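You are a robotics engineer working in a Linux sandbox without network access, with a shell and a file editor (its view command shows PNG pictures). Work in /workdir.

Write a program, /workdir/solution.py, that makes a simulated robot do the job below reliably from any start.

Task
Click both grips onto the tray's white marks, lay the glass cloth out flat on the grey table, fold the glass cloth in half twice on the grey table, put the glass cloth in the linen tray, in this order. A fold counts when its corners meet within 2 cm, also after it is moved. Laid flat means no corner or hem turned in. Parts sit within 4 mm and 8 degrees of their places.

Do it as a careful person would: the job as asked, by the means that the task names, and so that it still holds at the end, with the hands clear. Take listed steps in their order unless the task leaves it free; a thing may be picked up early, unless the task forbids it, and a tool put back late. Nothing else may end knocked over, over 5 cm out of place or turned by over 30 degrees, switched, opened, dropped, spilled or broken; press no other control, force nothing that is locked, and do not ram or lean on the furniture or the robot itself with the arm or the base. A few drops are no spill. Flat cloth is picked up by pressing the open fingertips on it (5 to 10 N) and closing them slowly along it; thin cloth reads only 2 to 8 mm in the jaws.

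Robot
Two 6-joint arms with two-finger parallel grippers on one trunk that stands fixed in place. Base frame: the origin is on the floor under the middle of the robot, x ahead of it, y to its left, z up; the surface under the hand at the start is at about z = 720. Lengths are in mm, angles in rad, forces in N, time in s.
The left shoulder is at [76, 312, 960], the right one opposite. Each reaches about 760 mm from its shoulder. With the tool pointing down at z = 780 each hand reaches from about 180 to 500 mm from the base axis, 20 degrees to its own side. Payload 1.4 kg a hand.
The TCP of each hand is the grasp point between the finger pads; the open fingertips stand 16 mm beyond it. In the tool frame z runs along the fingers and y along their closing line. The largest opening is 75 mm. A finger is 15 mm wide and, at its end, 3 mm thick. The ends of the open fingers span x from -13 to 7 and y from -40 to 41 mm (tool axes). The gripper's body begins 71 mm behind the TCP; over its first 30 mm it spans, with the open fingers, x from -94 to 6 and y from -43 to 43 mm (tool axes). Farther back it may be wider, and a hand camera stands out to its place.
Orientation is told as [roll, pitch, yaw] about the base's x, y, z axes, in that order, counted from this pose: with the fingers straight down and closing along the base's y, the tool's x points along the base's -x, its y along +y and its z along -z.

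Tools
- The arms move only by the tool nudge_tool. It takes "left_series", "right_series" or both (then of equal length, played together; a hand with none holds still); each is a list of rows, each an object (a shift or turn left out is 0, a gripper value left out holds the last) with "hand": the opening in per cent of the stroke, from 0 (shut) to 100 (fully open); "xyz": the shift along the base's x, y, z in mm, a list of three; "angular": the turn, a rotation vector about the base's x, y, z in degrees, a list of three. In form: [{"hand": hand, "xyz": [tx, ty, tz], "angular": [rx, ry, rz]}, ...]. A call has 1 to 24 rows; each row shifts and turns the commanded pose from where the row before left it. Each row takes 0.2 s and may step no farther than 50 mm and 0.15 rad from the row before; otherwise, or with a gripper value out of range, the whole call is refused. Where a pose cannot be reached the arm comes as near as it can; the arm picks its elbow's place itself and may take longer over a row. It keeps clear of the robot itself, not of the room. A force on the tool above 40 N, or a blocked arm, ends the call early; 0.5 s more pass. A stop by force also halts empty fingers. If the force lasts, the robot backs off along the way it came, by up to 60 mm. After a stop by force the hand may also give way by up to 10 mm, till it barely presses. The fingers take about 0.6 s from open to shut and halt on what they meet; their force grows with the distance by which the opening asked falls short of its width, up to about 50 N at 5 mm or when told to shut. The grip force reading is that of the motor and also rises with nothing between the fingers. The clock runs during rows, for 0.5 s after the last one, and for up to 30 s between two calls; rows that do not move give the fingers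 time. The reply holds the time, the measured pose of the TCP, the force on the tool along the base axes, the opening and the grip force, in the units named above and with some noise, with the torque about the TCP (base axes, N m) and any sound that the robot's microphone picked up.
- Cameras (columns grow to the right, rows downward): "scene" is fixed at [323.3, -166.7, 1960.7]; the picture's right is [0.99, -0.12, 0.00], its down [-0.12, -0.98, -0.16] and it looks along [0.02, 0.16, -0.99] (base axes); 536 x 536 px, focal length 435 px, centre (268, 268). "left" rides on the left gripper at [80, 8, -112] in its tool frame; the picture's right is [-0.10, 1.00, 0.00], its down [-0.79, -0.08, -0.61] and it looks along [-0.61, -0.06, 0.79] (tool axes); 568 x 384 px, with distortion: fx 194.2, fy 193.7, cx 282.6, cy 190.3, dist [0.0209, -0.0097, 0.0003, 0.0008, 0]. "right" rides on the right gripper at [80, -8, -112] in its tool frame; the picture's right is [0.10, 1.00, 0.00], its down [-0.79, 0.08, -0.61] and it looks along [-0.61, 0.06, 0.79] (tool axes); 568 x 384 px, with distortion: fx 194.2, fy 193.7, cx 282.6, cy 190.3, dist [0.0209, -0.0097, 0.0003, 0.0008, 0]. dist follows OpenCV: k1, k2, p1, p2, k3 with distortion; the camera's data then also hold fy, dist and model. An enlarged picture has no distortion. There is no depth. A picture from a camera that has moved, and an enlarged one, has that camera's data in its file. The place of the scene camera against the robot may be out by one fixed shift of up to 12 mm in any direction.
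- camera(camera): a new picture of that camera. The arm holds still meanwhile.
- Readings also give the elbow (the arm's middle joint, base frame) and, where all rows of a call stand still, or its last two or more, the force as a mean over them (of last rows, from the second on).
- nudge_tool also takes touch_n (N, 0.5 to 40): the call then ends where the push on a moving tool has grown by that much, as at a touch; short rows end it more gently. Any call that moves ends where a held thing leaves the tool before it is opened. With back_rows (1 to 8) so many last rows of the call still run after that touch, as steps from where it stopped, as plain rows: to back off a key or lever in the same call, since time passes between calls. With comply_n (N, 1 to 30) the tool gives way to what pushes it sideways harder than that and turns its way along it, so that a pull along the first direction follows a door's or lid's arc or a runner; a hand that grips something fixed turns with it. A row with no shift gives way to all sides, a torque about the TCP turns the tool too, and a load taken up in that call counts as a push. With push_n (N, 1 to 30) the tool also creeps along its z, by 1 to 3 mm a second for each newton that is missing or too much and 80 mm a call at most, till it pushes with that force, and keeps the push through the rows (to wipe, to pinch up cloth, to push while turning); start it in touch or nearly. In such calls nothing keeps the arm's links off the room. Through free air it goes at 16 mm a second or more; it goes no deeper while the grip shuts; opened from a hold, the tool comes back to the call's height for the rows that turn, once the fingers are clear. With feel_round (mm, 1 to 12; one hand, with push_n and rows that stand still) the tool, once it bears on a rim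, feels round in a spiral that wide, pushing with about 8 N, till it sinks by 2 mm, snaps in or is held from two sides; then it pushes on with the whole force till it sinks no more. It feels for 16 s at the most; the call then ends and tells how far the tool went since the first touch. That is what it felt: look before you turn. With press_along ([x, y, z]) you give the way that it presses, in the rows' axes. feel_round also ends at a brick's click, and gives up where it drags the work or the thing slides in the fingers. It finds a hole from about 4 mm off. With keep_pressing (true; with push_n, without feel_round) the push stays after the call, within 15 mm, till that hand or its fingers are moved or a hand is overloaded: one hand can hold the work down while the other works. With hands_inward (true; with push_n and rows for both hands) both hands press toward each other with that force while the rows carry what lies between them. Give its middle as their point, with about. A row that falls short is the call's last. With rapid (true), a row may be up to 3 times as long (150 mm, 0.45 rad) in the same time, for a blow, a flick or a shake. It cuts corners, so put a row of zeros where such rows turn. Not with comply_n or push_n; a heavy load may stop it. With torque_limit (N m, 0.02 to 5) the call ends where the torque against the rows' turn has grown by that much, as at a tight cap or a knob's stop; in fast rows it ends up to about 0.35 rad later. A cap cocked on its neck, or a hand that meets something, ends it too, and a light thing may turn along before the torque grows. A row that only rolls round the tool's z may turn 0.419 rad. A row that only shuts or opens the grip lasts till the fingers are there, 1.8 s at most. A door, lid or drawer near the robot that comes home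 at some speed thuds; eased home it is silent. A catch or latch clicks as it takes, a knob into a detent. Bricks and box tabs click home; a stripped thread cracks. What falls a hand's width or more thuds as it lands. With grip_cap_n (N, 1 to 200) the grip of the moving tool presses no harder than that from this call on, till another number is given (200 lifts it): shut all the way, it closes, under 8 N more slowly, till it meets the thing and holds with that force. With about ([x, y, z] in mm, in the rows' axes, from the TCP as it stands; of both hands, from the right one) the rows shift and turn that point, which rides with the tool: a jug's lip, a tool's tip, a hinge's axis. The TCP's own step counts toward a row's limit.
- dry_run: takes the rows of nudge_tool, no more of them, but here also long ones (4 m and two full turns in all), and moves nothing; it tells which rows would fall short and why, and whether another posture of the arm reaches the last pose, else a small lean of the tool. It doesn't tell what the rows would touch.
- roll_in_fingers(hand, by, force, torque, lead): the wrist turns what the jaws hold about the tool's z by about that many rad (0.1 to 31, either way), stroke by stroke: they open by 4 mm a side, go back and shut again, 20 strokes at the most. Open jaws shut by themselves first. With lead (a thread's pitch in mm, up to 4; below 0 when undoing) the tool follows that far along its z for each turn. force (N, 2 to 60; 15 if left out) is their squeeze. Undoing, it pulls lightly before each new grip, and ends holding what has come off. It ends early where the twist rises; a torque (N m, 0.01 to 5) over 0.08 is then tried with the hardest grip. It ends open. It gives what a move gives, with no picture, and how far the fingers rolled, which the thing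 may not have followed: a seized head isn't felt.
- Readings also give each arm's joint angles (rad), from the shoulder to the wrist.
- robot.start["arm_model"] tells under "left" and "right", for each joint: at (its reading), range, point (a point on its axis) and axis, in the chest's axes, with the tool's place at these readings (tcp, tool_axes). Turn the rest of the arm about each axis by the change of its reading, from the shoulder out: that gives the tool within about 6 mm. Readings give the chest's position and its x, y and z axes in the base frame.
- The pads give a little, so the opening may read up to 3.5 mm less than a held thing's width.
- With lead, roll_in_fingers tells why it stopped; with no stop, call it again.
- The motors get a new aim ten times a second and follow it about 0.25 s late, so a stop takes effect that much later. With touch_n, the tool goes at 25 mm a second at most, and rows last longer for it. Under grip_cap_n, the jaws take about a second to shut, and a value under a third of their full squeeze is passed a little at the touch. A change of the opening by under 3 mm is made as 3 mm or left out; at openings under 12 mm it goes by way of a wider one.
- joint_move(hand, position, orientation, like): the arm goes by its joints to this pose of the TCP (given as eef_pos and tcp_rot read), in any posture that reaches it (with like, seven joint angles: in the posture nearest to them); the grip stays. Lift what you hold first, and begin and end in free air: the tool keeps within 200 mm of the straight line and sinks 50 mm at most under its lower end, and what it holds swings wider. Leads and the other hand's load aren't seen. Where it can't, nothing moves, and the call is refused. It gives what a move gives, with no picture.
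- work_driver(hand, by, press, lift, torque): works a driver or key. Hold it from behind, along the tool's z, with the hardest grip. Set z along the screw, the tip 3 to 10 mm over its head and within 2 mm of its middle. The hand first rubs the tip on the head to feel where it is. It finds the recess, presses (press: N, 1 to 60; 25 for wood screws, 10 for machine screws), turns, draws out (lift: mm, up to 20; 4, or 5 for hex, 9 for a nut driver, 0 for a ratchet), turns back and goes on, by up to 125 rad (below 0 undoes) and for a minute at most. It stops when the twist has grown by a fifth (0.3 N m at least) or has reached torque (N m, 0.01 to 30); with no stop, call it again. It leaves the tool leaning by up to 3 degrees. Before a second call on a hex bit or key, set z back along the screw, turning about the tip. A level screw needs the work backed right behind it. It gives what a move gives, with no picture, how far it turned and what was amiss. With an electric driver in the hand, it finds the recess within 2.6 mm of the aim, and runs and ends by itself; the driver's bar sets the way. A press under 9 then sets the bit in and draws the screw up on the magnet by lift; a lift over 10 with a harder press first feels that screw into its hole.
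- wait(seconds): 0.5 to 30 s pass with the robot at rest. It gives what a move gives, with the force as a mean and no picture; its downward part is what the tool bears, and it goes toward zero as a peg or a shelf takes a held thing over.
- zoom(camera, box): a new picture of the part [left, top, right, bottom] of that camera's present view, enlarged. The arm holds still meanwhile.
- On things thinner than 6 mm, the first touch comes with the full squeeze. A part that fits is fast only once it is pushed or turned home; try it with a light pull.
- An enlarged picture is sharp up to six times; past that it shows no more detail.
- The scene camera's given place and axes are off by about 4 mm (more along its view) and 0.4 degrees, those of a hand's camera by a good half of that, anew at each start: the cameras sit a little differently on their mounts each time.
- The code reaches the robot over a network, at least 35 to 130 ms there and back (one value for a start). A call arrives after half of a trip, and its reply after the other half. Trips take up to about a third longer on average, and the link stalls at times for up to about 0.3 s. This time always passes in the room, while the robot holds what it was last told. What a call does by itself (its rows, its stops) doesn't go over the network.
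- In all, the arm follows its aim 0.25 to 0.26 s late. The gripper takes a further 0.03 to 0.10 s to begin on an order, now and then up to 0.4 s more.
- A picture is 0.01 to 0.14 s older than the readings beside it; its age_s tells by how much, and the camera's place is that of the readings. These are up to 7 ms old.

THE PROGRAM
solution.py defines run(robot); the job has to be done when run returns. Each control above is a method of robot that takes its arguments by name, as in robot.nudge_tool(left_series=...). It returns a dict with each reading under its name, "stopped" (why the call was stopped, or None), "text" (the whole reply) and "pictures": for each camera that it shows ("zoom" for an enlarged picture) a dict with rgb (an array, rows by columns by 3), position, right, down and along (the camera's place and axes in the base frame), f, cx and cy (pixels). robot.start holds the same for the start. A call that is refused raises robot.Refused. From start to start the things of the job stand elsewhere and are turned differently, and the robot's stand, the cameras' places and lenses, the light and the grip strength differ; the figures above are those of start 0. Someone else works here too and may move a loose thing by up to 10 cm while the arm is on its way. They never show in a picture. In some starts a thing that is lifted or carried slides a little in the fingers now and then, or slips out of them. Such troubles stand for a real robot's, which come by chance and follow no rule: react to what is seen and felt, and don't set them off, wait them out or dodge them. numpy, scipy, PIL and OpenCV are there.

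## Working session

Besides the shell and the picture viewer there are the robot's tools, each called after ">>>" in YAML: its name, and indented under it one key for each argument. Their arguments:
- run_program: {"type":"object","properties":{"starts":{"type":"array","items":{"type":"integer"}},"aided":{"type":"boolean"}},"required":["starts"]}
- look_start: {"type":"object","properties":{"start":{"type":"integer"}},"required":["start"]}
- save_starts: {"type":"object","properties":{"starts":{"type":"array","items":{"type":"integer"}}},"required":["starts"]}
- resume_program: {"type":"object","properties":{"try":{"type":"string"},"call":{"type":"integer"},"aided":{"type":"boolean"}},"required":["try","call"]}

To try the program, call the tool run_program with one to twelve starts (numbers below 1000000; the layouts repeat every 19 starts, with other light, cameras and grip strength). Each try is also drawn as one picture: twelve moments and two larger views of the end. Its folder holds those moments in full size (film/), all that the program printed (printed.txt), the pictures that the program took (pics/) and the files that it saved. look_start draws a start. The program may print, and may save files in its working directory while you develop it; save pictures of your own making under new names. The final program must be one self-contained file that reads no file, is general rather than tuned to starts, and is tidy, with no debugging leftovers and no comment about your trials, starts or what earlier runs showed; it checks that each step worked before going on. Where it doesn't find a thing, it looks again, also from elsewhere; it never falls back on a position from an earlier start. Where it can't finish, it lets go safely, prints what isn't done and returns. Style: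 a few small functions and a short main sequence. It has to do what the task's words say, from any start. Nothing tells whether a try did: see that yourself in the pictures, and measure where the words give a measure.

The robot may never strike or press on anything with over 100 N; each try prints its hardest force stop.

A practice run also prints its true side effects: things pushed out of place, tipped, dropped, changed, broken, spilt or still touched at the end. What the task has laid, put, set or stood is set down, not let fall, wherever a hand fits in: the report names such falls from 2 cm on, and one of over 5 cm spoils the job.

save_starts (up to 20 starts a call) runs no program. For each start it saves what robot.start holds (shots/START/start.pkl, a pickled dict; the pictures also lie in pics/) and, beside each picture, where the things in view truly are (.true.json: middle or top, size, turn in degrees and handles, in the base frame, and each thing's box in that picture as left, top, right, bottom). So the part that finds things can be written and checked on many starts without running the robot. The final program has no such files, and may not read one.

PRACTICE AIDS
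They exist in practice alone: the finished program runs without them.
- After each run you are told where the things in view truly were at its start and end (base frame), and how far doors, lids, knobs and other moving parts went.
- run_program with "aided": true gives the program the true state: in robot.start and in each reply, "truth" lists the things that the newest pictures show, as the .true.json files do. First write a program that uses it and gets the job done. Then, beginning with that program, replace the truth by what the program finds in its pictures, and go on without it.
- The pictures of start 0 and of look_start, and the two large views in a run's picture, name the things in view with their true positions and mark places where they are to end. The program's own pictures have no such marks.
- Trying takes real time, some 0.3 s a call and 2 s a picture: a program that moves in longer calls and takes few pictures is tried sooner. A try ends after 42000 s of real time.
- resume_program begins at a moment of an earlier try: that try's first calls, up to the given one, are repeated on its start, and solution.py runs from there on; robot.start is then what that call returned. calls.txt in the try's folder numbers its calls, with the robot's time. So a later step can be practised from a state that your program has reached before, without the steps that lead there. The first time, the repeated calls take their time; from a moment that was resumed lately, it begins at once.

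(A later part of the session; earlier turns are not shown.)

```bash
cd /workdir && cat src/0_dev.py src/1_core.py
```

```text
# DEV-BEGIN
import pickle, time, builtins
LOG = open("log.txt", "a", buffering=1) if __name__ != "__main__" else None
def print(*a, **k):
    builtins.print(*a, **k, file=LOG)
def notes(reply):
    extra = [l for l in reply["text"].split("\n") if not l.startswith(("t:", "left_", "right_", "chest", "left joints allow", "right joints allow", "stops so far", "hardest press"))]
    if extra: print("   note:", reply["t"], [e[:150] for e in extra])

COUNT = [0]
def save(name, image):
    COUNT[0] += 1
    cv2.imwrite(f"d{COUNT[0]:03d}_{name}.png", np.clip(image[:, :, ::-1], 0, 255).astype(np.uint8))

def show_fit(rig, hand, view, points, change, after, fitted, seen, before):
    e = rig.error(hand, rig.joints(hand)); sd = np.sqrt(np.diag(after))
    print(f"   locate#{COUNT[0] + 1}", hand, "chg", change[:3], np.degrees(change[3:]), "err", e[:3], np.degrees(e[3:]), "sd", sd[:3], np.degrees(sd[3:]), "fit", fitted, "/", seen, "chi", round(change @ np.linalg.solve(before, change), 1))
    im = view.image.copy()
    for q in view.pixels(points)[::3]:
        if 0 <= q[0] < im.shape[1] - 1 and 0 <= q[1] < im.shape[0] - 1: im[int(q[1] + 0.5), int(q[0] + 0.5)] = (255, 0, 0)
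    save("loc_" + hand, im)

def show(rig, tag, hands=HANDS):
    for h in hands:
        print(f"{tag} t={rig.now['t']} {h}", rig.pose(h).pos, "lag", rig.read(h).pos - rig.aim[h].pos, np.degrees(turn_between(rig.aim[h].rot, rig.read(h).rot)), "F", np.array(rig.now[h + "_contact_force"]), "w", rig.width(h))

def true_things(rig, name):
    return [x for x in (getattr(rig, "truth", None) or []) if x["name"] == name]

def true_corners(rig):
    for t in true_things(rig, "glass cloth"):
        c = np.array(t["own_corners"])
        print("   TRUE cloth", c.astype(int).tolist(), t["lies_open"], t["top_z"], "01,12,23,30,02,13:", np.array([norm(c[i] - c[j]) for i, j in ((0, 1), (1, 2), (2, 3), (3, 0), (0, 2), (1, 3))]), {k: v for k, v in t.items() if k not in ("name", "centre", "corners", "own_corners", "top_z", "lies_open")})
        return c

def dump(rig):
    print("STATE", rig.now["t"], repr(dict(state=np.r_[rig.calibration.state, rig.mount["left"], rig.mount["right"]].round(5).tolist())))

def true_grips(rig, tag=""):
    trays = [t for t in true_things(rig, "linen tray") if "centre" in t]
    for g in true_things(rig, "tray grip"):
        if trays and (not tag or g["centre"][2] > 740):
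            t = trays[0]; d = np.array(g["centre"]) - t["centre"]
            print("   TRUE grip", tag, "in tray", np.array([d @ heading(t["yaw"] + 90), d @ heading(t["yaw"] + 180)]), g["foot_top_z"], "yaw", wrap(g["yaw"] - t["yaw"], 180), "tilt", g["tilt"], "tray", t["centre"][:2], t["yaw"] + 90)
# DEV-END

# DEV-BEGIN
def restore(rig, state):
    rig.calibration.state = np.array(state[:15]); rig.calibration.spread *= 0.15
    if len(state) > 15: rig.mount = {"left": np.array(state[15:18]), "right": np.array(state[18:21])}
S17 = [-3e-05, -0.00263, 0.00853, -0.06736, -0.00308, 0.07092, -0.0169, 0.00509, -0.02083, -0.02843, 0.01307, 0.01047, -3.3957, -8.29311, -0.1647]
# DEV-END
# DEV-BEGIN
BOX = [150, 60, 420, 240]
def peek(rig, hands, tag=""):
    for h in hands:
        save("peek", rig.robot.zoom(camera=h, box=BOX)["pictures"]["zoom"]["rgb"])
    if not hands: save("peek", rig.look((450, -100), 420).image)
    for h in list(hands) + ["left"]:
        rig.glance(h); c = true_things(rig, "glass cloth")
        if c: break
    c = np.array(c[0]["own_corners"]) if c else np.zeros((4, 3))
    print("   peek", tag, [rig.pose(h).pos.round().astype(int).tolist() for h in hands], "c0", c[0].astype(int), "0-3", (c[0] - c[3]).astype(int), "1-2", (c[1] - c[2]).astype(int), "0-1", (c[0] - c[1]).astype(int), "3-2", (c[3] - c[2]).astype(int))
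# DEV-END
# DEV-BEGIN
def var(rig, bit):
    if not hasattr(rig, "bits"):
        rig.bits = int(abs(rig.scene.centre[0]) * 10) % 4; print("   BITS", rig.bits & 1, rig.bits >> 1)
    return rig.bits >> bit & 1
# DEV-END
"""Click two grips onto a tray, spread a glass cloth, fold it twice and lay it in the tray.

All places are in the frame of the scene camera's picture. The hand cameras are matched against what
that picture shows, and a running estimate of the arms' joint errors turns such places into commands.
"""
import copy
from collections import namedtuple
from contextlib import suppress
from itertools import product

import cv2
import numpy as np
from scipy import ndimage
from scipy.spatial import cKDTree
from scipy.spatial.transform import Rotation

np.set_printoptions(precision=1, suppress=True, linewidth=170)  # DEV
HANDS = ("left", "right")
UP = np.array([0.0, 0.0, 1.0])
TOOL_DOWN = np.diag([-1.0, 1.0, -1.0])
TABLE = 720.0
TIP = 16.5  # from the TCP down to where the fingertips touch
STROKE = 75.0
TRUNK = 238.0  # how far ahead an upright wrist has to stay to clear the robot
JOINT_STIFFNESS = np.array([70.0, 70.0, 70.0, 8.7, 8.7, 8.7])  # N m per rad

Pose = namedtuple("Pose", "pos rot")
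norm = np.linalg.norm


class Trouble(Exception):
    """A step did not go as planned."""


# ---------------------------------------------------------------- geometry

def unit(vector):
    return np.asarray(vector, float) / (norm(vector) + 1e-12)


def turn(rotation_vector):
    return cv2.Rodrigues(np.asarray(rotation_vector, float))[0]


def turn_between(start, end):
    return Rotation.from_matrix(end @ start.T).as_rotvec()


def heading(degrees):
    return np.array([np.cos(np.radians(degrees)), np.sin(np.radians(degrees)), 0.0])


def bearing(vector):
    return np.degrees(np.arctan2(vector[1], vector[0]))


def wrap(degrees, period=360.0):
    return (degrees + period / 2) % period - period / 2


def at(place, z):
    return np.array([place[0], place[1], z], float)


def raised(pose, height):
    return Pose(pose.pos + height * UP, pose.rot)


def facing(degrees, lean=0.0):
    """The tool with its camera behind it and its fingers leaning toward a bearing; it closes across that."""
    return turn(np.radians(degrees) * UP) @ turn([0.0, -np.radians(lean), 0.0]) @ TOOL_DOWN


# ---------------------------------------------------------------- the robot

class Arm:
    """Kinematics of one arm."""

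    def __init__(self, model, chest):
        self.real = [i for i, axis in enumerate(model["axis"]) if norm(axis) > 0.5]
        self.home = np.array(model["at"])[self.real]
        self.low, self.high = np.array(model["range"])[self.real].T
        self.points = np.array(model["point"])[self.real] + chest
        self.axes = np.array([unit(model["axis"][i]) for i in self.real])
        self.tool = Pose(np.array(model["tcp"]) + chest, np.array(model["tool_axes"]).T)

    def forward(self, joints):
        """The tool's pose, and its shift and turn per rad of each joint."""
        rot, shift, points, axes = np.eye(3), np.zeros(3), [], []
        for axis, point, angle in zip(self.axes, self.points, joints - self.home):
            points.append(rot @ point + shift)
            axes.append(rot @ axis)
            step = turn(axis * angle)
            shift, rot = shift + rot @ (point - step @ point), rot @ step
        pose = Pose(rot @ self.tool.pos + shift, rot @ self.tool.rot)
        return pose, np.vstack([np.cross(axes, pose.pos - np.array(points)).T, np.array(axes).T])

    def solve(self, pose, margin=0.0):
        """The joint angles that come nearest to a pose, and whether they reach it."""
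        low, high = self.low + margin * np.array([1, 1, 5, 1, 1, 1]), self.high - margin
        scale = np.repeat([1.0, 200.0], 3)
        joints = self.home.copy()
        for _ in range(25):
            now, slopes = self.forward(joints)
            miss, slopes = scale * np.r_[pose.pos - now.pos, turn_between(now.rot, pose.rot)], scale[:, None] * slopes
            if norm(miss) < 0.3:
                return joints, True
            step = np.linalg.solve(slopes.T @ slopes + 30 * np.eye(6), slopes.T @ miss)
            joints = np.clip(joints + step * min(1.0, 0.5 / np.abs(step).max()), low, high)
        return joints, False


class Calibration:
    """A Kalman filter for both arms' joint errors and the scene camera's shift."""

    FIRST = np.radians([0.7, 0.7, 1.0, 2.5, 2.0, 2.5])
    DRIFT = np.radians([0.25, 0.25, 0.35, 0.9, 0.6, 0.6])

    def __init__(self):
        self.state = np.zeros(15)
        self.spread = np.diag(np.r_[self.FIRST, self.FIRST, 9.0, 9.0, 1.5] ** 2)
        self.posture = {}

    @staticmethod
    def effect(hand, slopes):
        blocks = [slopes * (hand == other) for other in HANDS]
        return np.hstack(blocks + [np.eye(6, 3)])

    def error(self, hand, slopes):
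        return self.effect(hand, slopes) @ self.state

    def doubt(self, hand, joints, slopes):
        """The covariance of the error at a new posture."""
        share = min(1.0, 0.1 + norm(joints - self.posture.get(hand, joints)))
        self.posture[hand] = joints
        own = np.arange(6) + 6 * HANDS.index(hand)
        self.spread[own, own] += share * self.DRIFT ** 2
        effect = self.effect(hand, slopes)
        return effect @ self.spread @ effect.T

    def learn(self, hand, slopes, change, before, after):
        gain = self.spread @ self.effect(hand, slopes).T @ np.linalg.inv(before)
        self.state += gain @ change
        self.spread -= gain @ (before - after) @ gain.T


class Rig:
    """The robot with its commanded poses, its latest readings and its calibration."""

    def __init__(self, robot):
        self.robot, self.now = robot, robot.start
        if "left_eef_pos" not in self.now:  # DEV
            self.now = robot.wait(seconds=0.5)  # DEV
        if "scene" not in robot.start["pictures"]:  # DEV
            robot.start["pictures"]["scene"] = robot.camera(camera="scene")["pictures"]["scene"]  # DEV
        self.scene = View(robot.start["pictures"]["scene"])
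        self.arms = {h: Arm(robot.start["arm_model"][h], np.array(self.now["chest position"])) for h in HANDS}
        self.aim = {h: self.read(h) for h in HANDS}
        self.trim = {h: np.zeros(6) for h in HANDS}  # what the joints' sag and friction take from a command just now
        self.jolted = set()  # hands whose command is not known well since a stop
        self.mount = {h: np.zeros(3) for h in HANDS}  # how far each camera sits off its given place, in tool axes
        self.clicks = 0
        self.calibration = Calibration()

    def read(self, hand):
        rot = Rotation.from_euler("xyz", self.now[hand + "_tcp_rot"]).as_matrix() @ TOOL_DOWN
        return Pose(np.array(self.now[hand + "_eef_pos"]), rot)

    def joints(self, hand):
        return np.array(self.now[hand + "_joint angles"])[self.arms[hand].real]

    def width(self, hand):
        return self.now[hand + "_grip_width"]

    def error(self, hand, joints):
        return self.calibration.error(hand, self.arms[hand].forward(joints)[1])

    def pose(self, hand):
        """Where the tool truly is, as far as is known."""
        read, error = self.read(hand), self.error(hand, self.joints(hand))
        return Pose(read.pos + error[:3], turn(error[3:]) @ read.rot)

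    def command(self, hand, pose, load=(0.0, 0.0, 0.0)):
        """The command that brings the tool truly to a pose, also where a load (N) acts on its fingertips."""
        arm = self.arms[hand]
        slopes = arm.forward(arm.solve(pose)[0])[1]
        torques = slopes.T @ np.r_[load, np.cross(-TIP * UP, load)] / 1000
        change = self.trim[hand] - self.calibration.error(hand, slopes) - slopes @ (torques / JOINT_STIFFNESS)
        return Pose(pose.pos + change[:3], turn(change[3:]) @ pose.rot)

    def reaches(self, hand, pose, load=(0.0, 0.0, 0.0)):
        goal = self.command(hand, pose, load)
        overhang = 42 * max(0.0, -goal.rot[0, 0]) + 105 * min(goal.rot[0, 2], 0.55)
        beside = abs((goal.pos + goal.rot @ (94, 0, -112))[1]) > 520  # the camera is past the trunk's end
        return (beside or goal.pos[0] - overhang > TRUNK) and self.arms[hand].solve(goal, 0.08)[1]

    def play(self, rows, **options):
        """Send rows; a stop, a slip or a row that falls short is trouble."""
        for first in range(0, len(next(iter(rows.values()))), 24):
            self.now = self.robot.nudge_tool(**{h + "_series": r[first:first + 24] for h, r in rows.items()}, **options)
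            notes(self.now)  # DEV
            self.clicks += any(line.startswith("heard") and ("snap" in line or "click" in line) for line in self.now["text"].splitlines())
            if self.now["stopped"] or "out of reach" in self.now["text"]:
                self.aim.update({h: self.read(h) for h in rows})
                self.jolted.update(rows)
                raise Trouble(self.now["stopped"] or "a place is out of reach")

    def steer(self, paths, step=30.0, openings=(), **options):
        """Play paths of commanded poses, at most step mm a row, with an opening of the jaws for each pose if given."""
        rows = {h: [] for h in paths}
        for index, goals in enumerate(zip(*paths.values())):
            legs = {h: (goal.pos - self.aim[h].pos, turn_between(self.aim[h].rot, goal.rot)) for h, goal in zip(paths, goals)}
            count = int(max(max(norm(shift) / step, norm(spin) / min(0.14, 0.006 * step)) for shift, spin in legs.values())) + 1
            jaws = {"hand": 100 * openings[index] / STROKE} if len(openings) else {}
            for hand, (shift, spin) in legs.items():
                rows[hand] += [{"xyz": (shift / count).tolist(), "angular": np.degrees(spin / count).tolist(), **jaws}] * count
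            self.aim.update(zip(paths, goals))
        self.play(rows, **options)

    def move(self, paths, step=30.0, load=(0.0, 0.0, 0.0), **options):
        """Move hands together through true poses: one pose or a list of them for each."""
        paths = {h: [path] if isinstance(path, Pose) else path for h, path in paths.items()}
        self.steer({h: [self.command(h, pose, load) for pose in path] for h, path in paths.items()}, step, **options)

    def travel(self, goals):
        """Move hands through free air the way that their joints turn, rising or sinking evenly."""
        paths = {}
        for hand, goal in goals.items():
            arm, start = self.arms[hand], self.pose(hand)
            self.trim[hand] = np.zeros(6)
            if hand in self.jolted:
                self.jolted.remove(hand)
                self.aim[hand] = self.read(hand)
            first, last = arm.solve(start)[0], arm.solve(goal)[0]
            between = {share: arm.forward(first + share * (last - first))[0] for share in (0.25, 0.5, 0.75)}
            paths[hand] = [Pose(at(pose.pos, start.pos[2] + share * (goal.pos - start.pos)[2]), pose.rot) for share, pose in between.items()] + [goal]
        self.move(paths, step=48)

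    def settle(self, goals, within=1.0, tries=4):
        """Go to poses in free air and work off what the soft joints fall short of them."""
        self.move(goals, step=15)
        for _ in range(tries):
            misses = {h: np.r_[goal.pos - self.pose(h).pos, turn_between(self.pose(h).rot, goal.rot)] for h, goal in goals.items()}
            if all(norm(miss[:3]) < within and norm(miss[3:]) < 0.009 * within for miss in misses.values()):
                return
            for hand, miss in misses.items():
                self.trim[hand] += 0.9 * miss
            self.move(goals)

    def press(self, goals, force):
        """Bear down on what the tools rest on at these poses, without skidding."""
        self.move(goals, step=7, load=force * UP)

    def rests_at(self, hand, goal, fingers=2):
        """Correct the calibration by a tool that rests at a goal's height, and on two fingers at its slope; gives by how much it was off."""
        joints, pose = self.joints(hand), self.pose(hand)
        slopes = self.arms[hand].forward(joints)[1]
        before = self.calibration.doubt(hand, joints, slopes)
        felt = np.array([np.r_[UP, 0, 0, 0], np.r_[0, 0, 0, np.cross(pose.rot[:, 1], UP)]])
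        miss = np.array([goal.pos[2] - pose.pos[2], goal.rot[2, 1] - pose.rot[2, 1]])
        gain = before @ felt.T @ np.linalg.inv(felt @ before @ felt.T + np.diag([0.4, 0.002 if fingers == 2 else 1.0]) ** 2)
        self.calibration.learn(hand, slopes, gain @ miss, before, before - gain @ felt @ before)
        return miss

    def unload(self, hands):
        """Take the push off the tools, so that they cannot spring forward."""
        with suppress(Trouble):
            self.steer({h: [raised(self.read(h), 2)] for h in hands}, step=20)

    def jaws(self, hands, *openings, **options):
        self.play({h: [{"hand": 100 * mm / STROKE} for mm in openings] for h in hands}, **options)

    def enlarge(self, camera, view, centre, half):
        """An enlarged picture of a square on the table, of which a view shows the whole."""
        corners = view.pixels([at(centre, TABLE) + 1.2 * half * heading(angle) for angle in range(0, 360, 30)])
        size = np.array(view.image.shape[1::-1])
        span = int(min(np.ptp(corners, axis=0).max(), size.min()))
        left, top = np.clip(corners.mean(0) - span / 2, 0, size - span).astype(int).tolist()
        reply = self.robot.zoom(camera=camera, box=[left, top, left + span, top + span])
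        self.truth = reply.get("truth")  # DEV
        return View(reply["pictures"]["zoom"])

    def look(self, centre, half):
        return self.enlarge("scene", self.scene, centre, half)

    def placed(self, hand, view):
        """A picture of a hand's camera, placed where that camera truly is."""
        read = self.read(hand)
        view = view.moved(read.pos, np.r_[read.rot @ self.mount[hand], 0, 0, 0])
        return view.moved(read.pos, self.error(hand, self.joints(hand)))

    def glance(self, hand):
        reply = self.robot.camera(camera=hand)
        self.truth = reply.get("truth")  # DEV
        return self.placed(hand, View(reply["pictures"][hand]))

    def peer(self, hand, centre, half):
        return self.placed(hand, self.enlarge(hand, self.glance(hand), centre, half))

    def sight_fingers(self, hand):
        """Learn how a camera sits on its hand from where it shows the tip of the shut fingers."""
        self.jaws([hand], 0)
        view, pose, steps = self.glance(hand), self.pose(hand), np.arange(-12, 12.1, 0.25)
        tip, across = pose.pos + pose.rot @ [5.0, 0.0, 15.3], pose.rot[:, 1]
        down = np.cross(unit(tip - view.centre), across)
        light = view.sample(tip + steps[:, None, None] * down + steps[None, :, None] * across).max(-1)
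        dark = biggest(light < np.sqrt(np.percentile(light, 2) * np.median(light)))
        top = np.argmax(dark.sum(1) > 8)
        end = dark[top + 6:top + 18]
        print("   fingers", hand, steps[top], (end * steps).sum() / end.sum(), end.sum() / 48)  # DEV
        if abs(steps[top]) < 7 and 3.5 < end.sum() / 48 < 6.5:
            self.mount[hand] -= (steps[top] * down + (end * steps).sum() / end.sum() * across) @ pose.rot

    def locate(self, hand, outline, colour, blur=1.0):
        """Correct the calibration by matching a hand's picture to a known outline; gives the corrected picture."""
        view, pose, joints = self.glance(hand), self.pose(hand), self.joints(hand)
        places, normals = borders(colour(view.image))
        clear = clear_of_fingers(view, pose, self.width(hand), places)
        slopes = self.arms[hand].forward(joints)[1]
        before = self.calibration.doubt(hand, joints, slopes)
        points, tangents = outline(view)
        change, after, fitted = align(places[clear], normals[clear], lambda change: drawn(view.moved(pose.pos, change), points, tangents), before, blur)
        show_fit(self, hand, view.moved(pose.pos, change), points, change, after, fitted, clear.sum(), before)  # DEV
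        if fitted < 60 or change @ np.linalg.solve(before, change) > 45:
            raise Trouble("the hand camera does not see things where they were")
        self.calibration.learn(hand, slopes, change, before, after)
        return view.moved(pose.pos, change)



PARKED = {"left": Pose(np.array([170.0, 520.0, 960.0]), facing(30)), "right": Pose(np.array([130.0, -80.0, 1010.0]), facing(75, 25))}


def park(rig, hands=HANDS):
    """Take hands up and out of the scene camera's way."""
    poses = {h: rig.pose(h) for h in hands}
    with suppress(Trouble):
        rig.move({h: Pose(at(pose.pos, max(pose.pos[2], 830)), pose.rot) for h, pose in poses.items()}, step=40)
    rig.travel({h: PARKED[h] for h in hands})


def let_go(rig, hands):
    """Open hands where they are, and park them."""
    opening = max(40, *(rig.width(h) for h in hands))
    for _ in range(4):
        rig.unload(hands)
        with suppress(Trouble):
            rig.jaws(hands, opening)
        if min(rig.width(h) for h in hands) > opening - 5:
            break
    park(rig, hands)
```

```bash
cd /workdir && cat src/2_vision.py src/4_see.py
```

```text
# ---------------------------------------------------------------- pictures

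class View:
    """A picture, freed of distortion and colour cast, with its camera."""

    def __init__(self, picture):
        self.centre = np.array(picture["position"], float)
        self.axes = np.array([picture["right"], picture["down"], picture["along"]], float).T
        self.focal = np.array([picture["f"], picture.get("fy", picture["f"])])
        self.middle = np.array([picture["cx"], picture["cy"]]) - 0.5
        rgb = picture["rgb"]
        if "dist" in picture:
            lens = np.array([[self.focal[0], 0, self.middle[0]], [0, self.focal[1], self.middle[1]], [0, 0, 1]])
            rgb = cv2.undistort(rgb, lens, np.array(picture["dist"], float))
        image = cv2.GaussianBlur(rgb.astype(np.float32), (0, 0), 0.7)
        some = image.reshape(-1, 3)[::5]
        grey = some[(np.ptp(some, axis=1) < 0.22 * some.max(1)) & (some.max(1) > 70)]
        cast = np.median(grey / grey.mean(1, keepdims=True), axis=0) if len(grey) > 200 else np.ones(3)
        self.image = (image / cast).astype(np.float32)
        self.scored = {None: self.image}

    def moved(self, pivot, change):
        """The same picture with its camera shifted, and turned about a pivot."""
        view, spin = copy.copy(self), turn(change[3:])
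        view.centre, view.axes = pivot + change[:3] + spin @ (self.centre - pivot), spin @ self.axes
        return view

    def pixels(self, points):
        local = (np.asarray(points, float) - self.centre) @ self.axes
        return local[..., :2] / np.maximum(local[..., 2:], 1.0) * self.focal + self.middle

    def sample(self, points, score=None):
        """The picture's colours, or a score of them, at a two-dimensional array of points."""
        where = self.pixels(points).astype(np.float32)
        if score not in self.scored:
            self.scored[score] = score(self.image)
        return cv2.remap(self.scored[score], where[..., 0], where[..., 1], cv2.INTER_LINEAR)


def grid(centre, half, degrees=0.0, step=1.0):
    """Level points round a centre, out to half[0] along a bearing and half[1] across it."""
    along, across = (np.arange(-reach, reach + step / 2, step) for reach in np.broadcast_to(half, 2))
    return centre + along[:, None, None] * heading(degrees) + across[None, :, None] * heading(degrees + 90)


def greenness(image):
    return (image[..., 1] - image[..., 0]) / (image[..., 1] + image[..., 0] + 20) - 0.09


def lightness(image):
    return image.mean(-1)


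def saturation(image):
    return (image[..., 1] - image[..., 2]) / (image[..., 1] + image[..., 2] + 20)


def yellow_hue(image):
    red, green, blue = np.moveaxis(image, -1, 0)
    return np.minimum(saturation(image) - 0.07, (0.4 * (green - blue) - np.abs(red - 1.08 * green)) / (green + 20))


def tray_colour(image):
    colours = image[yellow_hue(image) > 0]
    if len(colours) < 500:
        raise Trouble("the tray is not in sight")
    return np.median(colours[colours[:, 1] > 0.75 * np.percentile(colours[:, 1], 95)], axis=0)


def yellowness(image):
    _, green, blue = tray_colour(image)
    return np.minimum(2 * yellow_hue(image), 0.4 * ((image[..., 1] - image[..., 2]) / (green - blue) - 0.4))


def darkness(image):
    return np.minimum(0.58 - image[..., 1] / tray_colour(image)[1], 0.32 - saturation(image))


def brownness(image):
    red, green, blue = np.moveaxis(image, -1, 0)
    return np.minimum((red - blue) / (red + blue + 20) - 0.07, np.minimum(red - green - 0.45 * (green - blue), 10) / 100)


def biggest(mask):
    labels, count = ndimage.label(mask)
    return labels == 1 + np.argmax(np.bincount(labels.ravel())[1:]) if count else mask


def cluster(mask, reach):
    """The biggest group of a mask's patches that come within twice a reach of each other."""
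    return biggest(ndimage.binary_dilation(mask, iterations=reach)) & mask


def rectangle_round(points):
    """The middle, the sides (long one first) and the bearing of the smallest rectangle round level points."""
    centre, size, angle = cv2.minAreaRect(points[:, :2].astype(np.float32))
    return np.array(centre), np.sort(size)[::-1], wrap(angle + 90 * (size[0] < size[1]), 180)


def borders(score):
    """Where a score changes sign: places as (column, row), and unit normals that point uphill."""
    inside = score > 0
    rows, cols = np.nonzero(inside & ~ndimage.binary_erosion(inside, border_value=1))
    slopes = np.gradient(cv2.GaussianBlur(np.tanh(12 * score), (0, 0), 1.5))
    normals = np.c_[slopes[1][rows, cols], slopes[0][rows, cols]]
    normals /= norm(normals, axis=1, keepdims=True) + 1e-9
    return np.c_[cols, rows] - 0.45 * normals, normals


def clear_of_fingers(view, pose, width, places):
    """Which places of a hand's picture are neither at its margin nor at the gripper."""
    tip = view.pixels(pose.pos + TIP * pose.rot[:, 2])
    across, below = (places - tip).T
    inside = (places > 5).all(1) & (places < np.array(view.image.shape[1::-1]) - 6).all(1)
    return inside & ((below < -8) | (np.abs(across) > 0.72 * width + 20 + 1.05 * below))


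def drawn(view, points, tangents):
    """An anticlockwise outline as a view shows it: places and inward normals."""
    places = view.pixels(points)
    along = view.pixels(points + tangents) - places
    return places, np.c_[along[:, 1], -along[:, 0]] / (norm(along, axis=1, keepdims=True) + 1e-9)


def align(places, normals, draw, prior, blur=1.0):
    """Fit draw(change) -> (places, normals) to seen borders: the change, its covariance, the number that fit."""
    root = np.linalg.cholesky(prior)
    guess = np.zeros(len(root))
    for gate in (40, 28, 20, 14, 10, 7, 5, 4, 3, 2.5, 2, 2):
        model, front = draw(root @ guess)
        weight = 2.0 * gate + 4
        far, near = cKDTree(np.c_[model, weight * front]).query(np.c_[places, weight * normals])
        miss = ((places - model[near]) * front[near]).sum(1)
        trust = (far < 1.5 * gate + 4) / (1 + (2.5 * miss / gate) ** 2) ** 2 / (blur * (1.0 + gate)) ** 2
        slopes = np.array([((draw(root @ guess + 0.01 * way)[0] - model)[near] * front[near]).sum(1) * 100 for way in root.T])
        certainty = (slopes * trust) @ slopes.T + np.eye(len(root))
        guess += np.linalg.solve(certainty, (slopes * trust) @ miss - guess)
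    return root @ guess, root @ np.linalg.solve(certainty, root.T), int(((np.abs(miss) < 1.5) & (far < 7)).sum())



# ---------------------------------------------------------------- seeing the cloth

CLOTH_LEVEL = TABLE + 2
LONG, SHORT = 492.0, 338.0
STRIPE = 14.0  # white stripes run along the long side, the first one on its very edge
FLAT, STRIP, PACKET = (497.0, 323.0), (497.0, 158.0), (252.0, 158.0)  # what the green measures after none, one and two folds

Corner = namedtuple("Corner", "score place inward hand hemmed")
Corner.__doc__ = "A corner that lies open. Looking inward along its short edge, it is on the side of that hand."


def side_of(hand):
    return 1 if hand == "left" else -1


def left_edge(rig, tray):
    """The y at which the floor shows beside the table, left of the tray."""
    points = grid(tray.point(50, 170, TABLE), (180, 130))
    floor = ndimage.binary_opening(rig.look(points[180, 130], 180).sample(points, brownness) > 0, iterations=3)
    floor = cluster(floor, 5) & (np.abs(tray.local(points)) > Tray.HALF + 6).any(-1)
    if floor.any(1).sum() < 60:
        raise Trouble("the table's edge is not in sight")
    return np.percentile(points[0, floor[floor.any(1)].argmax(1), 1], 20)


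def box_means(image, step):
    """A function that gives, for each cell, the mean over a box at given distances (mm) from it."""
    pad = int(100 / step)
    sums = cv2.integral(np.pad(image.astype(np.float32), pad, mode="edge"))

    def mean(rows, cols):
        (top, bottom), (left, right) = (sorted(round(mm / step) + pad for mm in span) for span in (rows, cols))
        part = lambda row, col: sums[row:row + image.shape[0], col:col + image.shape[1]]
        return (part(bottom, right) - part(top, right) - part(bottom, left) + part(top, left)) / ((bottom - top) * (right - left))

    return mean


def find_corners(view, centre, half, bearings, step=2.0, by_stripe=0.5):
    """Corners of the cloth: a square green patch with bare table beyond it, told apart by the nearest stripe."""
    found = []
    for inward in bearings:
        points = grid(at(centre, CLOTH_LEVEL), half, inward, step)
        green, light = box_means(view.sample(points, greenness) > 0, step), box_means(view.sample(points, lightness) + 1, step)
        for hand in HANDS:
            way = -side_of(hand) * np.array([1, 1])
            square = (green((0, 12), way * (0, 44)) + green((0, 16), way * (0, 10)) - 1 - green((-10, 0), way * (0, 44))
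                      - 2 * green((-26, -10), way * (-10, 44)) - green((-10, 16), way * (-10, 0)))
            bare = np.maximum(light((-26, -18), way * (2, 42)), light((-12, -2), way * (-12, -4)))
            hem = light((-10, -4), way * (2, 42)) / bare - 1
            stripe = green((20, 58), way * (2, 30)) - green((72, 82), way * (2, 30))
            contrast = np.minimum(0.09, 255 / bare - 1.11)  # a hem cannot outshine a table that is itself white in the picture
            for hemmed, score in ((True, square - 5 * np.maximum(contrast - hem, 0)), (False, square - by_stripe * (1 - stripe) - 5 * np.maximum(hem - 0.05, 0))):
                for cell in np.argwhere((score > 0.6) & (score == ndimage.maximum_filter(score, 9))):
                    place = points[tuple(cell)] - step / 2 * (heading(inward) + heading(inward + 90)) - hemmed * STRIPE * heading(inward)
                    found.append(Corner(score[tuple(cell)], place, wrap(inward), hand, hemmed))
    best = []
    for corner in sorted(found, key=lambda corner: -corner.score):
        if all(norm(corner.place - other.place) > 30 for other in best):
            best.append(corner)
    return best


class Cloth:
    """The cloth as the scene camera shows it, with the middle, the sides and the bearing of a rectangle round its green."""

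    def __init__(self, rig):
        points = grid(at((480, -20), CLOTH_LEVEL), (330, 600), step=3)
        green = cluster(ndimage.binary_opening(rig.look(points[110, 200], 600).sample(points, greenness) > 0), 5)
        if green.sum() < 500:
            raise Trouble("the cloth is not in sight")
        low, high = points[green].min(0), points[green].max(0)
        middle, half = (low + high) / 2, (high - low)[:2] / 2 + 45
        self.view, self.points = rig.look(middle, half.max()), grid(middle, half)
        self.green = self.view.sample(self.points, greenness)
        centre, self.size, line = rectangle_round(self.points[cluster(ndimage.binary_opening(self.green > 0, iterations=2), 14)])
        self.centre, self.line = at(centre, CLOTH_LEVEL), wrap(line - 90, 180)
        save("cloth", self.view.sample(self.points)[::-1, ::-1]); true_corners(rig)  # DEV

    def measures(self, size, within):
        return np.abs(self.size - size).max() < within

    def point(self, ahead, left):
        """A point of the rectangle, told from -1 to 1 across it and along it."""
        return self.centre + ahead * self.size[1] / 2 * heading(self.line) + left * self.size[0] / 2 * heading(self.line + 90)

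    def outline(self, view):
        """The borders of the green, for a cloth that lies level."""
        places, normals = borders(self.green)
        points = self.points[0, 0] + np.c_[places[:, ::-1], np.zeros(len(places))]
        return points, np.c_[normals[:, 0], -normals[:, 1], np.zeros(len(places))]

    def corners(self, bearings):
        found = find_corners(self.view, self.centre, norm(self.size) / 2 + 50, bearings)
        print("   corners", [(round(float(k.score), 2), k.place[:2].astype(int).tolist(), int(k.inward), k.hand, k.hemmed) for k in found])  # DEV
        return found


def near_pair(cloth):
    """The corners of the white hem for both hands, where the cloth lies beyond that hem."""
    hemmed = [corner for corner in cloth.corners(range(-48, 49, 6)) if corner.hemmed]
    for first, second in product(hemmed, hemmed):
        if first.score > 0.75 and first.hand != second.hand and (first.place - second.place)[1] * side_of(first.hand) > 150:
            return {first.hand: first, second.hand: second}
```

```bash
cd /workdir && cat src/3_tray.py
```

```text
# ---------------------------------------------------------------- the tray and its grips

FLOOR, RIM, WALL = TABLE + 5, TABLE + 40, 4.0
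GRIP_LENGTH, GRIP_WIDTH, GRIP_HEIGHT = 80.0, 14.0, 22.0
SLOT = 12.0  # how far a grip goes down over the rim
GRASP = 20.0  # from a held grip's foot up to the TCP
CARRY = RIM + GRASP + 9
NEAR, FAR = -1, 1


class Tray(namedtuple("Tray", "centre yaw bare")):
    """The tray's place, and the sides whose white marks are in view."""

    HALF = np.array([165.0, 125.0])

    def point(self, along, across, z):
        return at(self.centre, z) + along * heading(self.yaw) + across * heading(self.yaw + 90)

    def local(self, places):
        return (places - at(self.centre, 0)) @ np.c_[heading(self.yaw), heading(self.yaw + 90)]

    def mark(self, side):
        return self.point(side * (self.HALF[0] - WALL / 2), 0, RIM)

    def right_edge(self):
        return min(self.point(end * self.HALF[0], -self.HALF[1], 0)[1] for end in (NEAR, FAR))

    def level_under(self, place):
        """The height at which a grip's foot stands there."""
        beyond = (np.abs(self.local(place)) - self.HALF).max()
        return FLOOR if beyond < -8 else TABLE if beyond > 6 else RIM - SLOT + 2

    def outline(self, view):
        """The yellow silhouette: the rim where a wall is seen from within, else the wall's shaded foot, and the marks' ends."""
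        radius, points, tangents = 20.0, [], []
        for quarter, signs in enumerate(((1, 1), (-1, 1), (-1, -1), (1, -1))):
            hub, start = self.point(*(self.HALF - radius) * signs, 0), self.yaw + 90 * quarter
            steps = [(angle, 0.0) for angle in range(0, 90, 6)] + [(90, run) for run in np.arange(0, 2 * (self.HALF[quarter % 2] - radius), 2.0)]
            points += [hub + radius * heading(start + angle) + run * heading(start + 180) for angle, run in steps]
            tangents += [heading(start + angle + 90) for angle, _ in steps]
        points, tangents = np.array(points), np.array(tangents)
        points[:, 2] = np.where(np.cross(tangents, view.centre - points)[:, 2] > 0, RIM - 1, TABLE + 9)
        yellow = np.abs(self.local(points)[:, 1]) > GRIP_LENGTH / 2 + 6
        pieces = [(points[yellow], tangents[yellow])]
        for side in self.bare:
            for end in (-1, 1):
                over = np.array([self.point(side * (self.HALF[0] - min(run, WALL)), end * GRIP_LENGTH / 2, RIM - max(run - WALL, 0)) for run in range(14)])
                pieces.append((over[:-1], -side * end * np.diff(over, axis=0)))
        return [np.vstack(part) for part in zip(*pieces)]


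def find_tray(rig, bare=()):
    points = grid(at((450, 250), RIM), 400, step=4)
    yellow = ndimage.binary_opening(rig.look(points[100, 100], 400).sample(points, yellowness) > 0)
    centre, size, line = rectangle_round(points[cluster(yellow, 8)])
    if np.abs(size - 2 * Tray.HALF).max() > 40:
        raise Trouble("the tray is not in sight")
    rough = np.r_[centre, line]
    view = rig.look(centre, 210)

    def tray(change):
        return Tray(rough[:2] + change[:2], rough[2] + change[2], tuple(bare))

    change = align(*borders(yellowness(view.image)), lambda c: drawn(view, *tray(c).outline(view)), np.diag([15.0, 15.0, 5.0]) ** 2)[0]
    print("   tray", tray(change).centre, round(tray(change).yaw, 2), [(t["centre"], t["yaw"] + 90) for t in true_things(rig, "linen tray") if "centre" in t])  # DEV
    return tray(change)


def find_grips(view, centre, half):
    """The middles and bearings of dark bars of a grip's size."""
    points = grid(centre, half, step=0.5)
    dark, found = view.sample(points, darkness), []
    for least in (0.14, 0.07, 0.0, -0.07):  # the strictest first, since it leaves out a bar's shadow
        labels, _ = ndimage.label(cv2.morphologyEx((dark > least).astype(np.uint8), cv2.MORPH_OPEN, np.ones((9, 9))))
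        for label in np.nonzero(np.bincount(labels.ravel())[1:] > 2500)[0] + 1:
            blob = points[labels == label]
            spreads, axes = np.linalg.eigh(np.cov(blob[:, :2].T))
            width, length = np.sqrt(12 * np.abs(spreads))
            bar = 11.5 < width < 30 and 70 < length < 95 and len(blob) / 4 > 0.96 * width * length and np.percentile(dark[labels == label], 85) > 0.1
            if bar and all(norm(blob.mean(0) - other) > 10 for other, _ in found):
                print("      grip", blob.mean(0), round(width, 1), round(length, 1), round(bearing(axes[:, 1]), 1), least, round(len(blob) / 4 / width / length, 2))  # DEV
                found.append((blob.mean(0), bearing(axes[:, 1])))
    return found


def astride(rig, place, line):
    """The left tool upright at a place, set to close across a line."""
    poses = [Pose(place, facing(wrap(line + 90, 180) - 90 + half)) for half in (0, 180)]
    poses = [pose for pose in poses if rig.reaches("left", pose) and rig.reaches("left", raised(pose, 30))]
    if not poses:
        raise Trouble("a place on the tray is out of reach")
    return min(poses, key=lambda pose: abs(rig.arms["left"].solve(pose)[0][5]) + 0.2 * norm(turn_between(pose.rot, rig.pose("left").rot)))


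def holds(rig, width):
    return abs(rig.width("left") - width + 1) < 2.5


def grasp(rig, goal, width):
    """Come down astride a thing of that width and shut the fingers on it."""
    rig.jaws(["left"], width + 28)
    rig.settle({"left": raised(goal, 26)}, within=2)
    rig.settle({"left": goal}, within=2, tries=1)
    rig.jaws(["left"], 0)
    if not holds(rig, width):
        raise Trouble("the fingers did not get hold")


def pick_grip(rig, tray, centre, line):
    """Take a grip by its middle and lift it just over the rim's height."""
    foot = tray.level_under(centre)
    goal = astride(rig, at(centre, foot + GRASP), line)
    rig.jaws(["left"], 60)
    for height in (100, 55):
        rig.travel({"left": raised(goal, height)})
        view = rig.locate("left", tray.outline, yellowness)
    seen = [grip for grip in find_grips(view, at(centre, foot + GRIP_HEIGHT / 2), 70) if norm((grip[0] - centre)[:2]) < 20]
    if not seen:
        raise Trouble("the grip is no longer there")
    centre, line = seen[0]
    goal = Pose(at(centre, foot + GRASP), turn(np.radians(wrap(line - bearing(goal.rot[:, 0]), 180)) * UP) @ goal.rot)
    grasp(rig, goal, GRIP_WIDTH)
    rig.move({"left": Pose(at(centre, CARRY), goal.rot)}, step=20)


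def held_middle(view, pose):
    """How far the middle of the held grip lies from the TCP, judged by its sides and its end under the camera."""
    line = bearing(-pose.rot[:, 0])
    top = grid(pose.pos - 27 * heading(line) + (GRIP_HEIGHT - GRASP - 1) * UP, (6, 16), line, 0.25)
    dark = biggest(view.sample(top, darkness) > 0)
    if abs(dark.mean() * 32 - GRIP_WIDTH) > 4:
        raise Trouble("the grip does not lie straight in the fingers")
    across = (top[dark].mean(0) - pose.pos) @ heading(line + 90)
    foot = grid(pose.pos - 40 * heading(line) + across * heading(line + 90) - GRASP * UP, (25, 16), line, 0.25)
    ends = np.where(biggest(view.sample(foot, darkness) > 0), (foot - pose.pos) @ heading(line), 0.0).min(0)
    along = np.sort(ends)[12] + GRIP_LENGTH / 2
    print("      held", round(along, 1), round(across, 1), "width", round(dark.mean() * 32, 1))  # DEV
    return along * heading(line) + across * heading(line + 90)


def mark_middle(view, tray, side, line):
    """The middle of a white mark, judged by its end under the camera."""
    colours = view.sample(grid(tray.mark(side) - GRIP_LENGTH / 2 * heading(line) - UP, (15, 0.5), line, 0.25)).mean(1)
    whiteness = colours[:, 2] / (colours[:, 1] + 1)
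    bare, white = np.median(whiteness[:12]), np.median(whiteness[-12:])
    print("      mark", round(15 - 30 * np.mean(whiteness > (bare + white) / 2), 1), round(bare, 2), round(white, 2))  # DEV
    if white - bare < 0.15:
        raise Trouble("the white mark is not in sight")
    return tray.mark(side) + (15 - 30 * np.mean(whiteness > (bare + white) / 2)) * heading(line)


def line_up(rig, tray, side):
    """Bring the held grip over a mark; gives the pose in which it would sit home."""
    over = astride(rig, at(tray.mark(side), CARRY), tray.yaw + 90)
    rig.travel({"left": Pose(over.pos - 45 * side * heading(tray.yaw), over.rot)})
    view, along = rig.locate("left", tray.outline, yellowness), -over.rot[:, 0]
    seat = mark_middle(view, tray, side, bearing(along)) - held_middle(view, rig.pose("left")) + (GRASP - SLOT) * UP
    rig.settle({"left": Pose(seat + (SLOT + 7) * UP, over.rot)}, within=2.5)
    before = rig.pose("left").pos
    rig.locate("left", tray._replace(bare=[other for other in tray.bare if other != side]).outline, yellowness)
    return Pose(seat + along * (along @ (rig.pose("left").pos - before)), over.rot)


def slot_on(rig, seat):
    """Lower the held grip over the rim; where it lands on the rim's top, try a little to each side."""
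    for offset in (0, 1.4, -1.4, 2.8, -2.8):
        goal = Pose(seat.pos + offset * seat.rot[:, 1], seat.rot)
        rig.settle({"left": raised(goal, SLOT + 4)}, within=0.8)
        rig.glance("left"); true_grips(rig, "over")  # DEV
        for force in (2, 9):
            rig.press({"left": raised(goal, 5)}, force)
            print(f"      in {offset} {force}", rig.pose('left').pos - goal.pos)  # DEV
            if rig.pose("left").pos[2] < seat.pos[2] + 0.6 * SLOT:
                return goal
    raise Trouble("the grip would not go over the rim")


def press_home(rig, seat, clicks):
    """Press till the grip snaps, which it does only right on its mark."""
    for offset in (0, 2.5, -2.5, 5, -5):
        goal = Pose(seat.pos + offset * seat.rot[:, 0], seat.rot)
        if rig.clicks == clicks:
            rig.settle({"left": raised(goal, 5)}, within=1.2, tries=3)
        with suppress(Trouble):
            for force in (9, 16, 22, 27):
                if rig.clicks == clicks:
                    rig.press({"left": goal}, force)
                    print(f"      press {offset} {force}", rig.pose('left').pos - goal.pos, rig.now["left_contact_force"][2])  # DEV


def fit_grip(rig, tray, side):
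    """Take the nearest loose grip and click it on; one that will not go on is stood back in the tray."""
    grips = find_grips(rig.look(tray.centre, 270), at(tray.centre, FLOOR + GRIP_HEIGHT / 2), 260)
    loose = [grip for grip in grips if all(norm(grip[0] - tray.mark(done)) > 45 for done in (NEAR, FAR) if done not in tray.bare)]
    if not loose:
        raise Trouble("no loose grip is in sight")
    pick_grip(rig, tray, *min(loose, key=lambda grip: (tray.level_under(grip[0]) == TABLE, norm(grip[0] - tray.mark(side)))))
    clicks, why = rig.clicks, "the grip did not snap on"
    try:
        press_home(rig, slot_on(rig, line_up(rig, tray, side)), clicks)
    except Trouble as trouble:
        why = str(trouble)
    if rig.clicks == clicks:
        if holds(rig, GRIP_WIDTH):
            places = at(rig.pose("left").pos, CARRY), tray.point(0, 0, CARRY), tray.point(0, 0, FLOOR + GRASP)
            rig.move({"left": [Pose(place, rig.pose("left").rot) for place in places]}, step=15)
        raise Trouble(why)


def slide_tray(rig, tray, target):
    """Slide the tray by its left wall till it stands like another one."""
    for lean in (10, 15, 20, 5, 25, 0, 30):
        start, goal = (Pose(each.point(-80, Tray.HALF[1] - WALL / 2, RIM + 4), facing(each.yaw, lean)) for each in (tray, target))
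        if all(rig.reaches("left", raised(pose, height)) for pose in (start, goal) for height in (0, 60)):
            break
    else:
        raise Trouble("the tray is out of reach")
    rig.jaws(["left"], 34)
    rig.travel({"left": raised(start, 60)})
    rig.locate("left", tray.outline, yellowness)
    grasp(rig, start, WALL)
    rig.settle({"left": goal}, within=4, tries=2)


def bring_tray(rig, target):
    """Slide the tray till the camera shows it at a place."""
    for _ in range(5):
        try:
            tray = find_tray(rig)
            if norm(tray.centre - target.centre) < 12 and abs(tray.yaw - target.yaw) < 4:
                return tray
            slide_tray(rig, tray, target)
        except Trouble as trouble:
            print(f"Looking again: {trouble}.")
        let_go(rig, ["left"])
    raise Trouble("the tray would not slide")


def shift_needed(rig, tray, side, margin):
    """How far ahead the tray has to go for a mark to be within reach by a margin."""
    for shift in range(0, 200, 5):
        with suppress(Trouble):
            astride(rig, at(tray.mark(side), CARRY) + side * (margin - shift) * heading(0), tray.yaw + 90)
            return -side * shift
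    raise Trouble("the tray is out of reach")


def fit_grips(rig):
    """Click on the near grip and then the far one, sliding the tray so that each mark is within reach."""
    bare = [NEAR, FAR]
    for _ in range(14):
        try:
            tray = find_tray(rig, bare)
            true_grips(rig)  # DEV
            if not bare:
                return
            if shift_needed(rig, tray, bare[0], 12):
                slide_tray(rig, tray, tray._replace(centre=tray.centre + (shift_needed(rig, tray, bare[0], 25), 0)))
            else:
                fit_grip(rig, tray, bare[0])
                bare.pop(0)
        except Trouble as trouble:
            print(f"Looking again: {trouble}.")
        let_go(rig, ["left"])
    raise Trouble("the grips would not go on")
```

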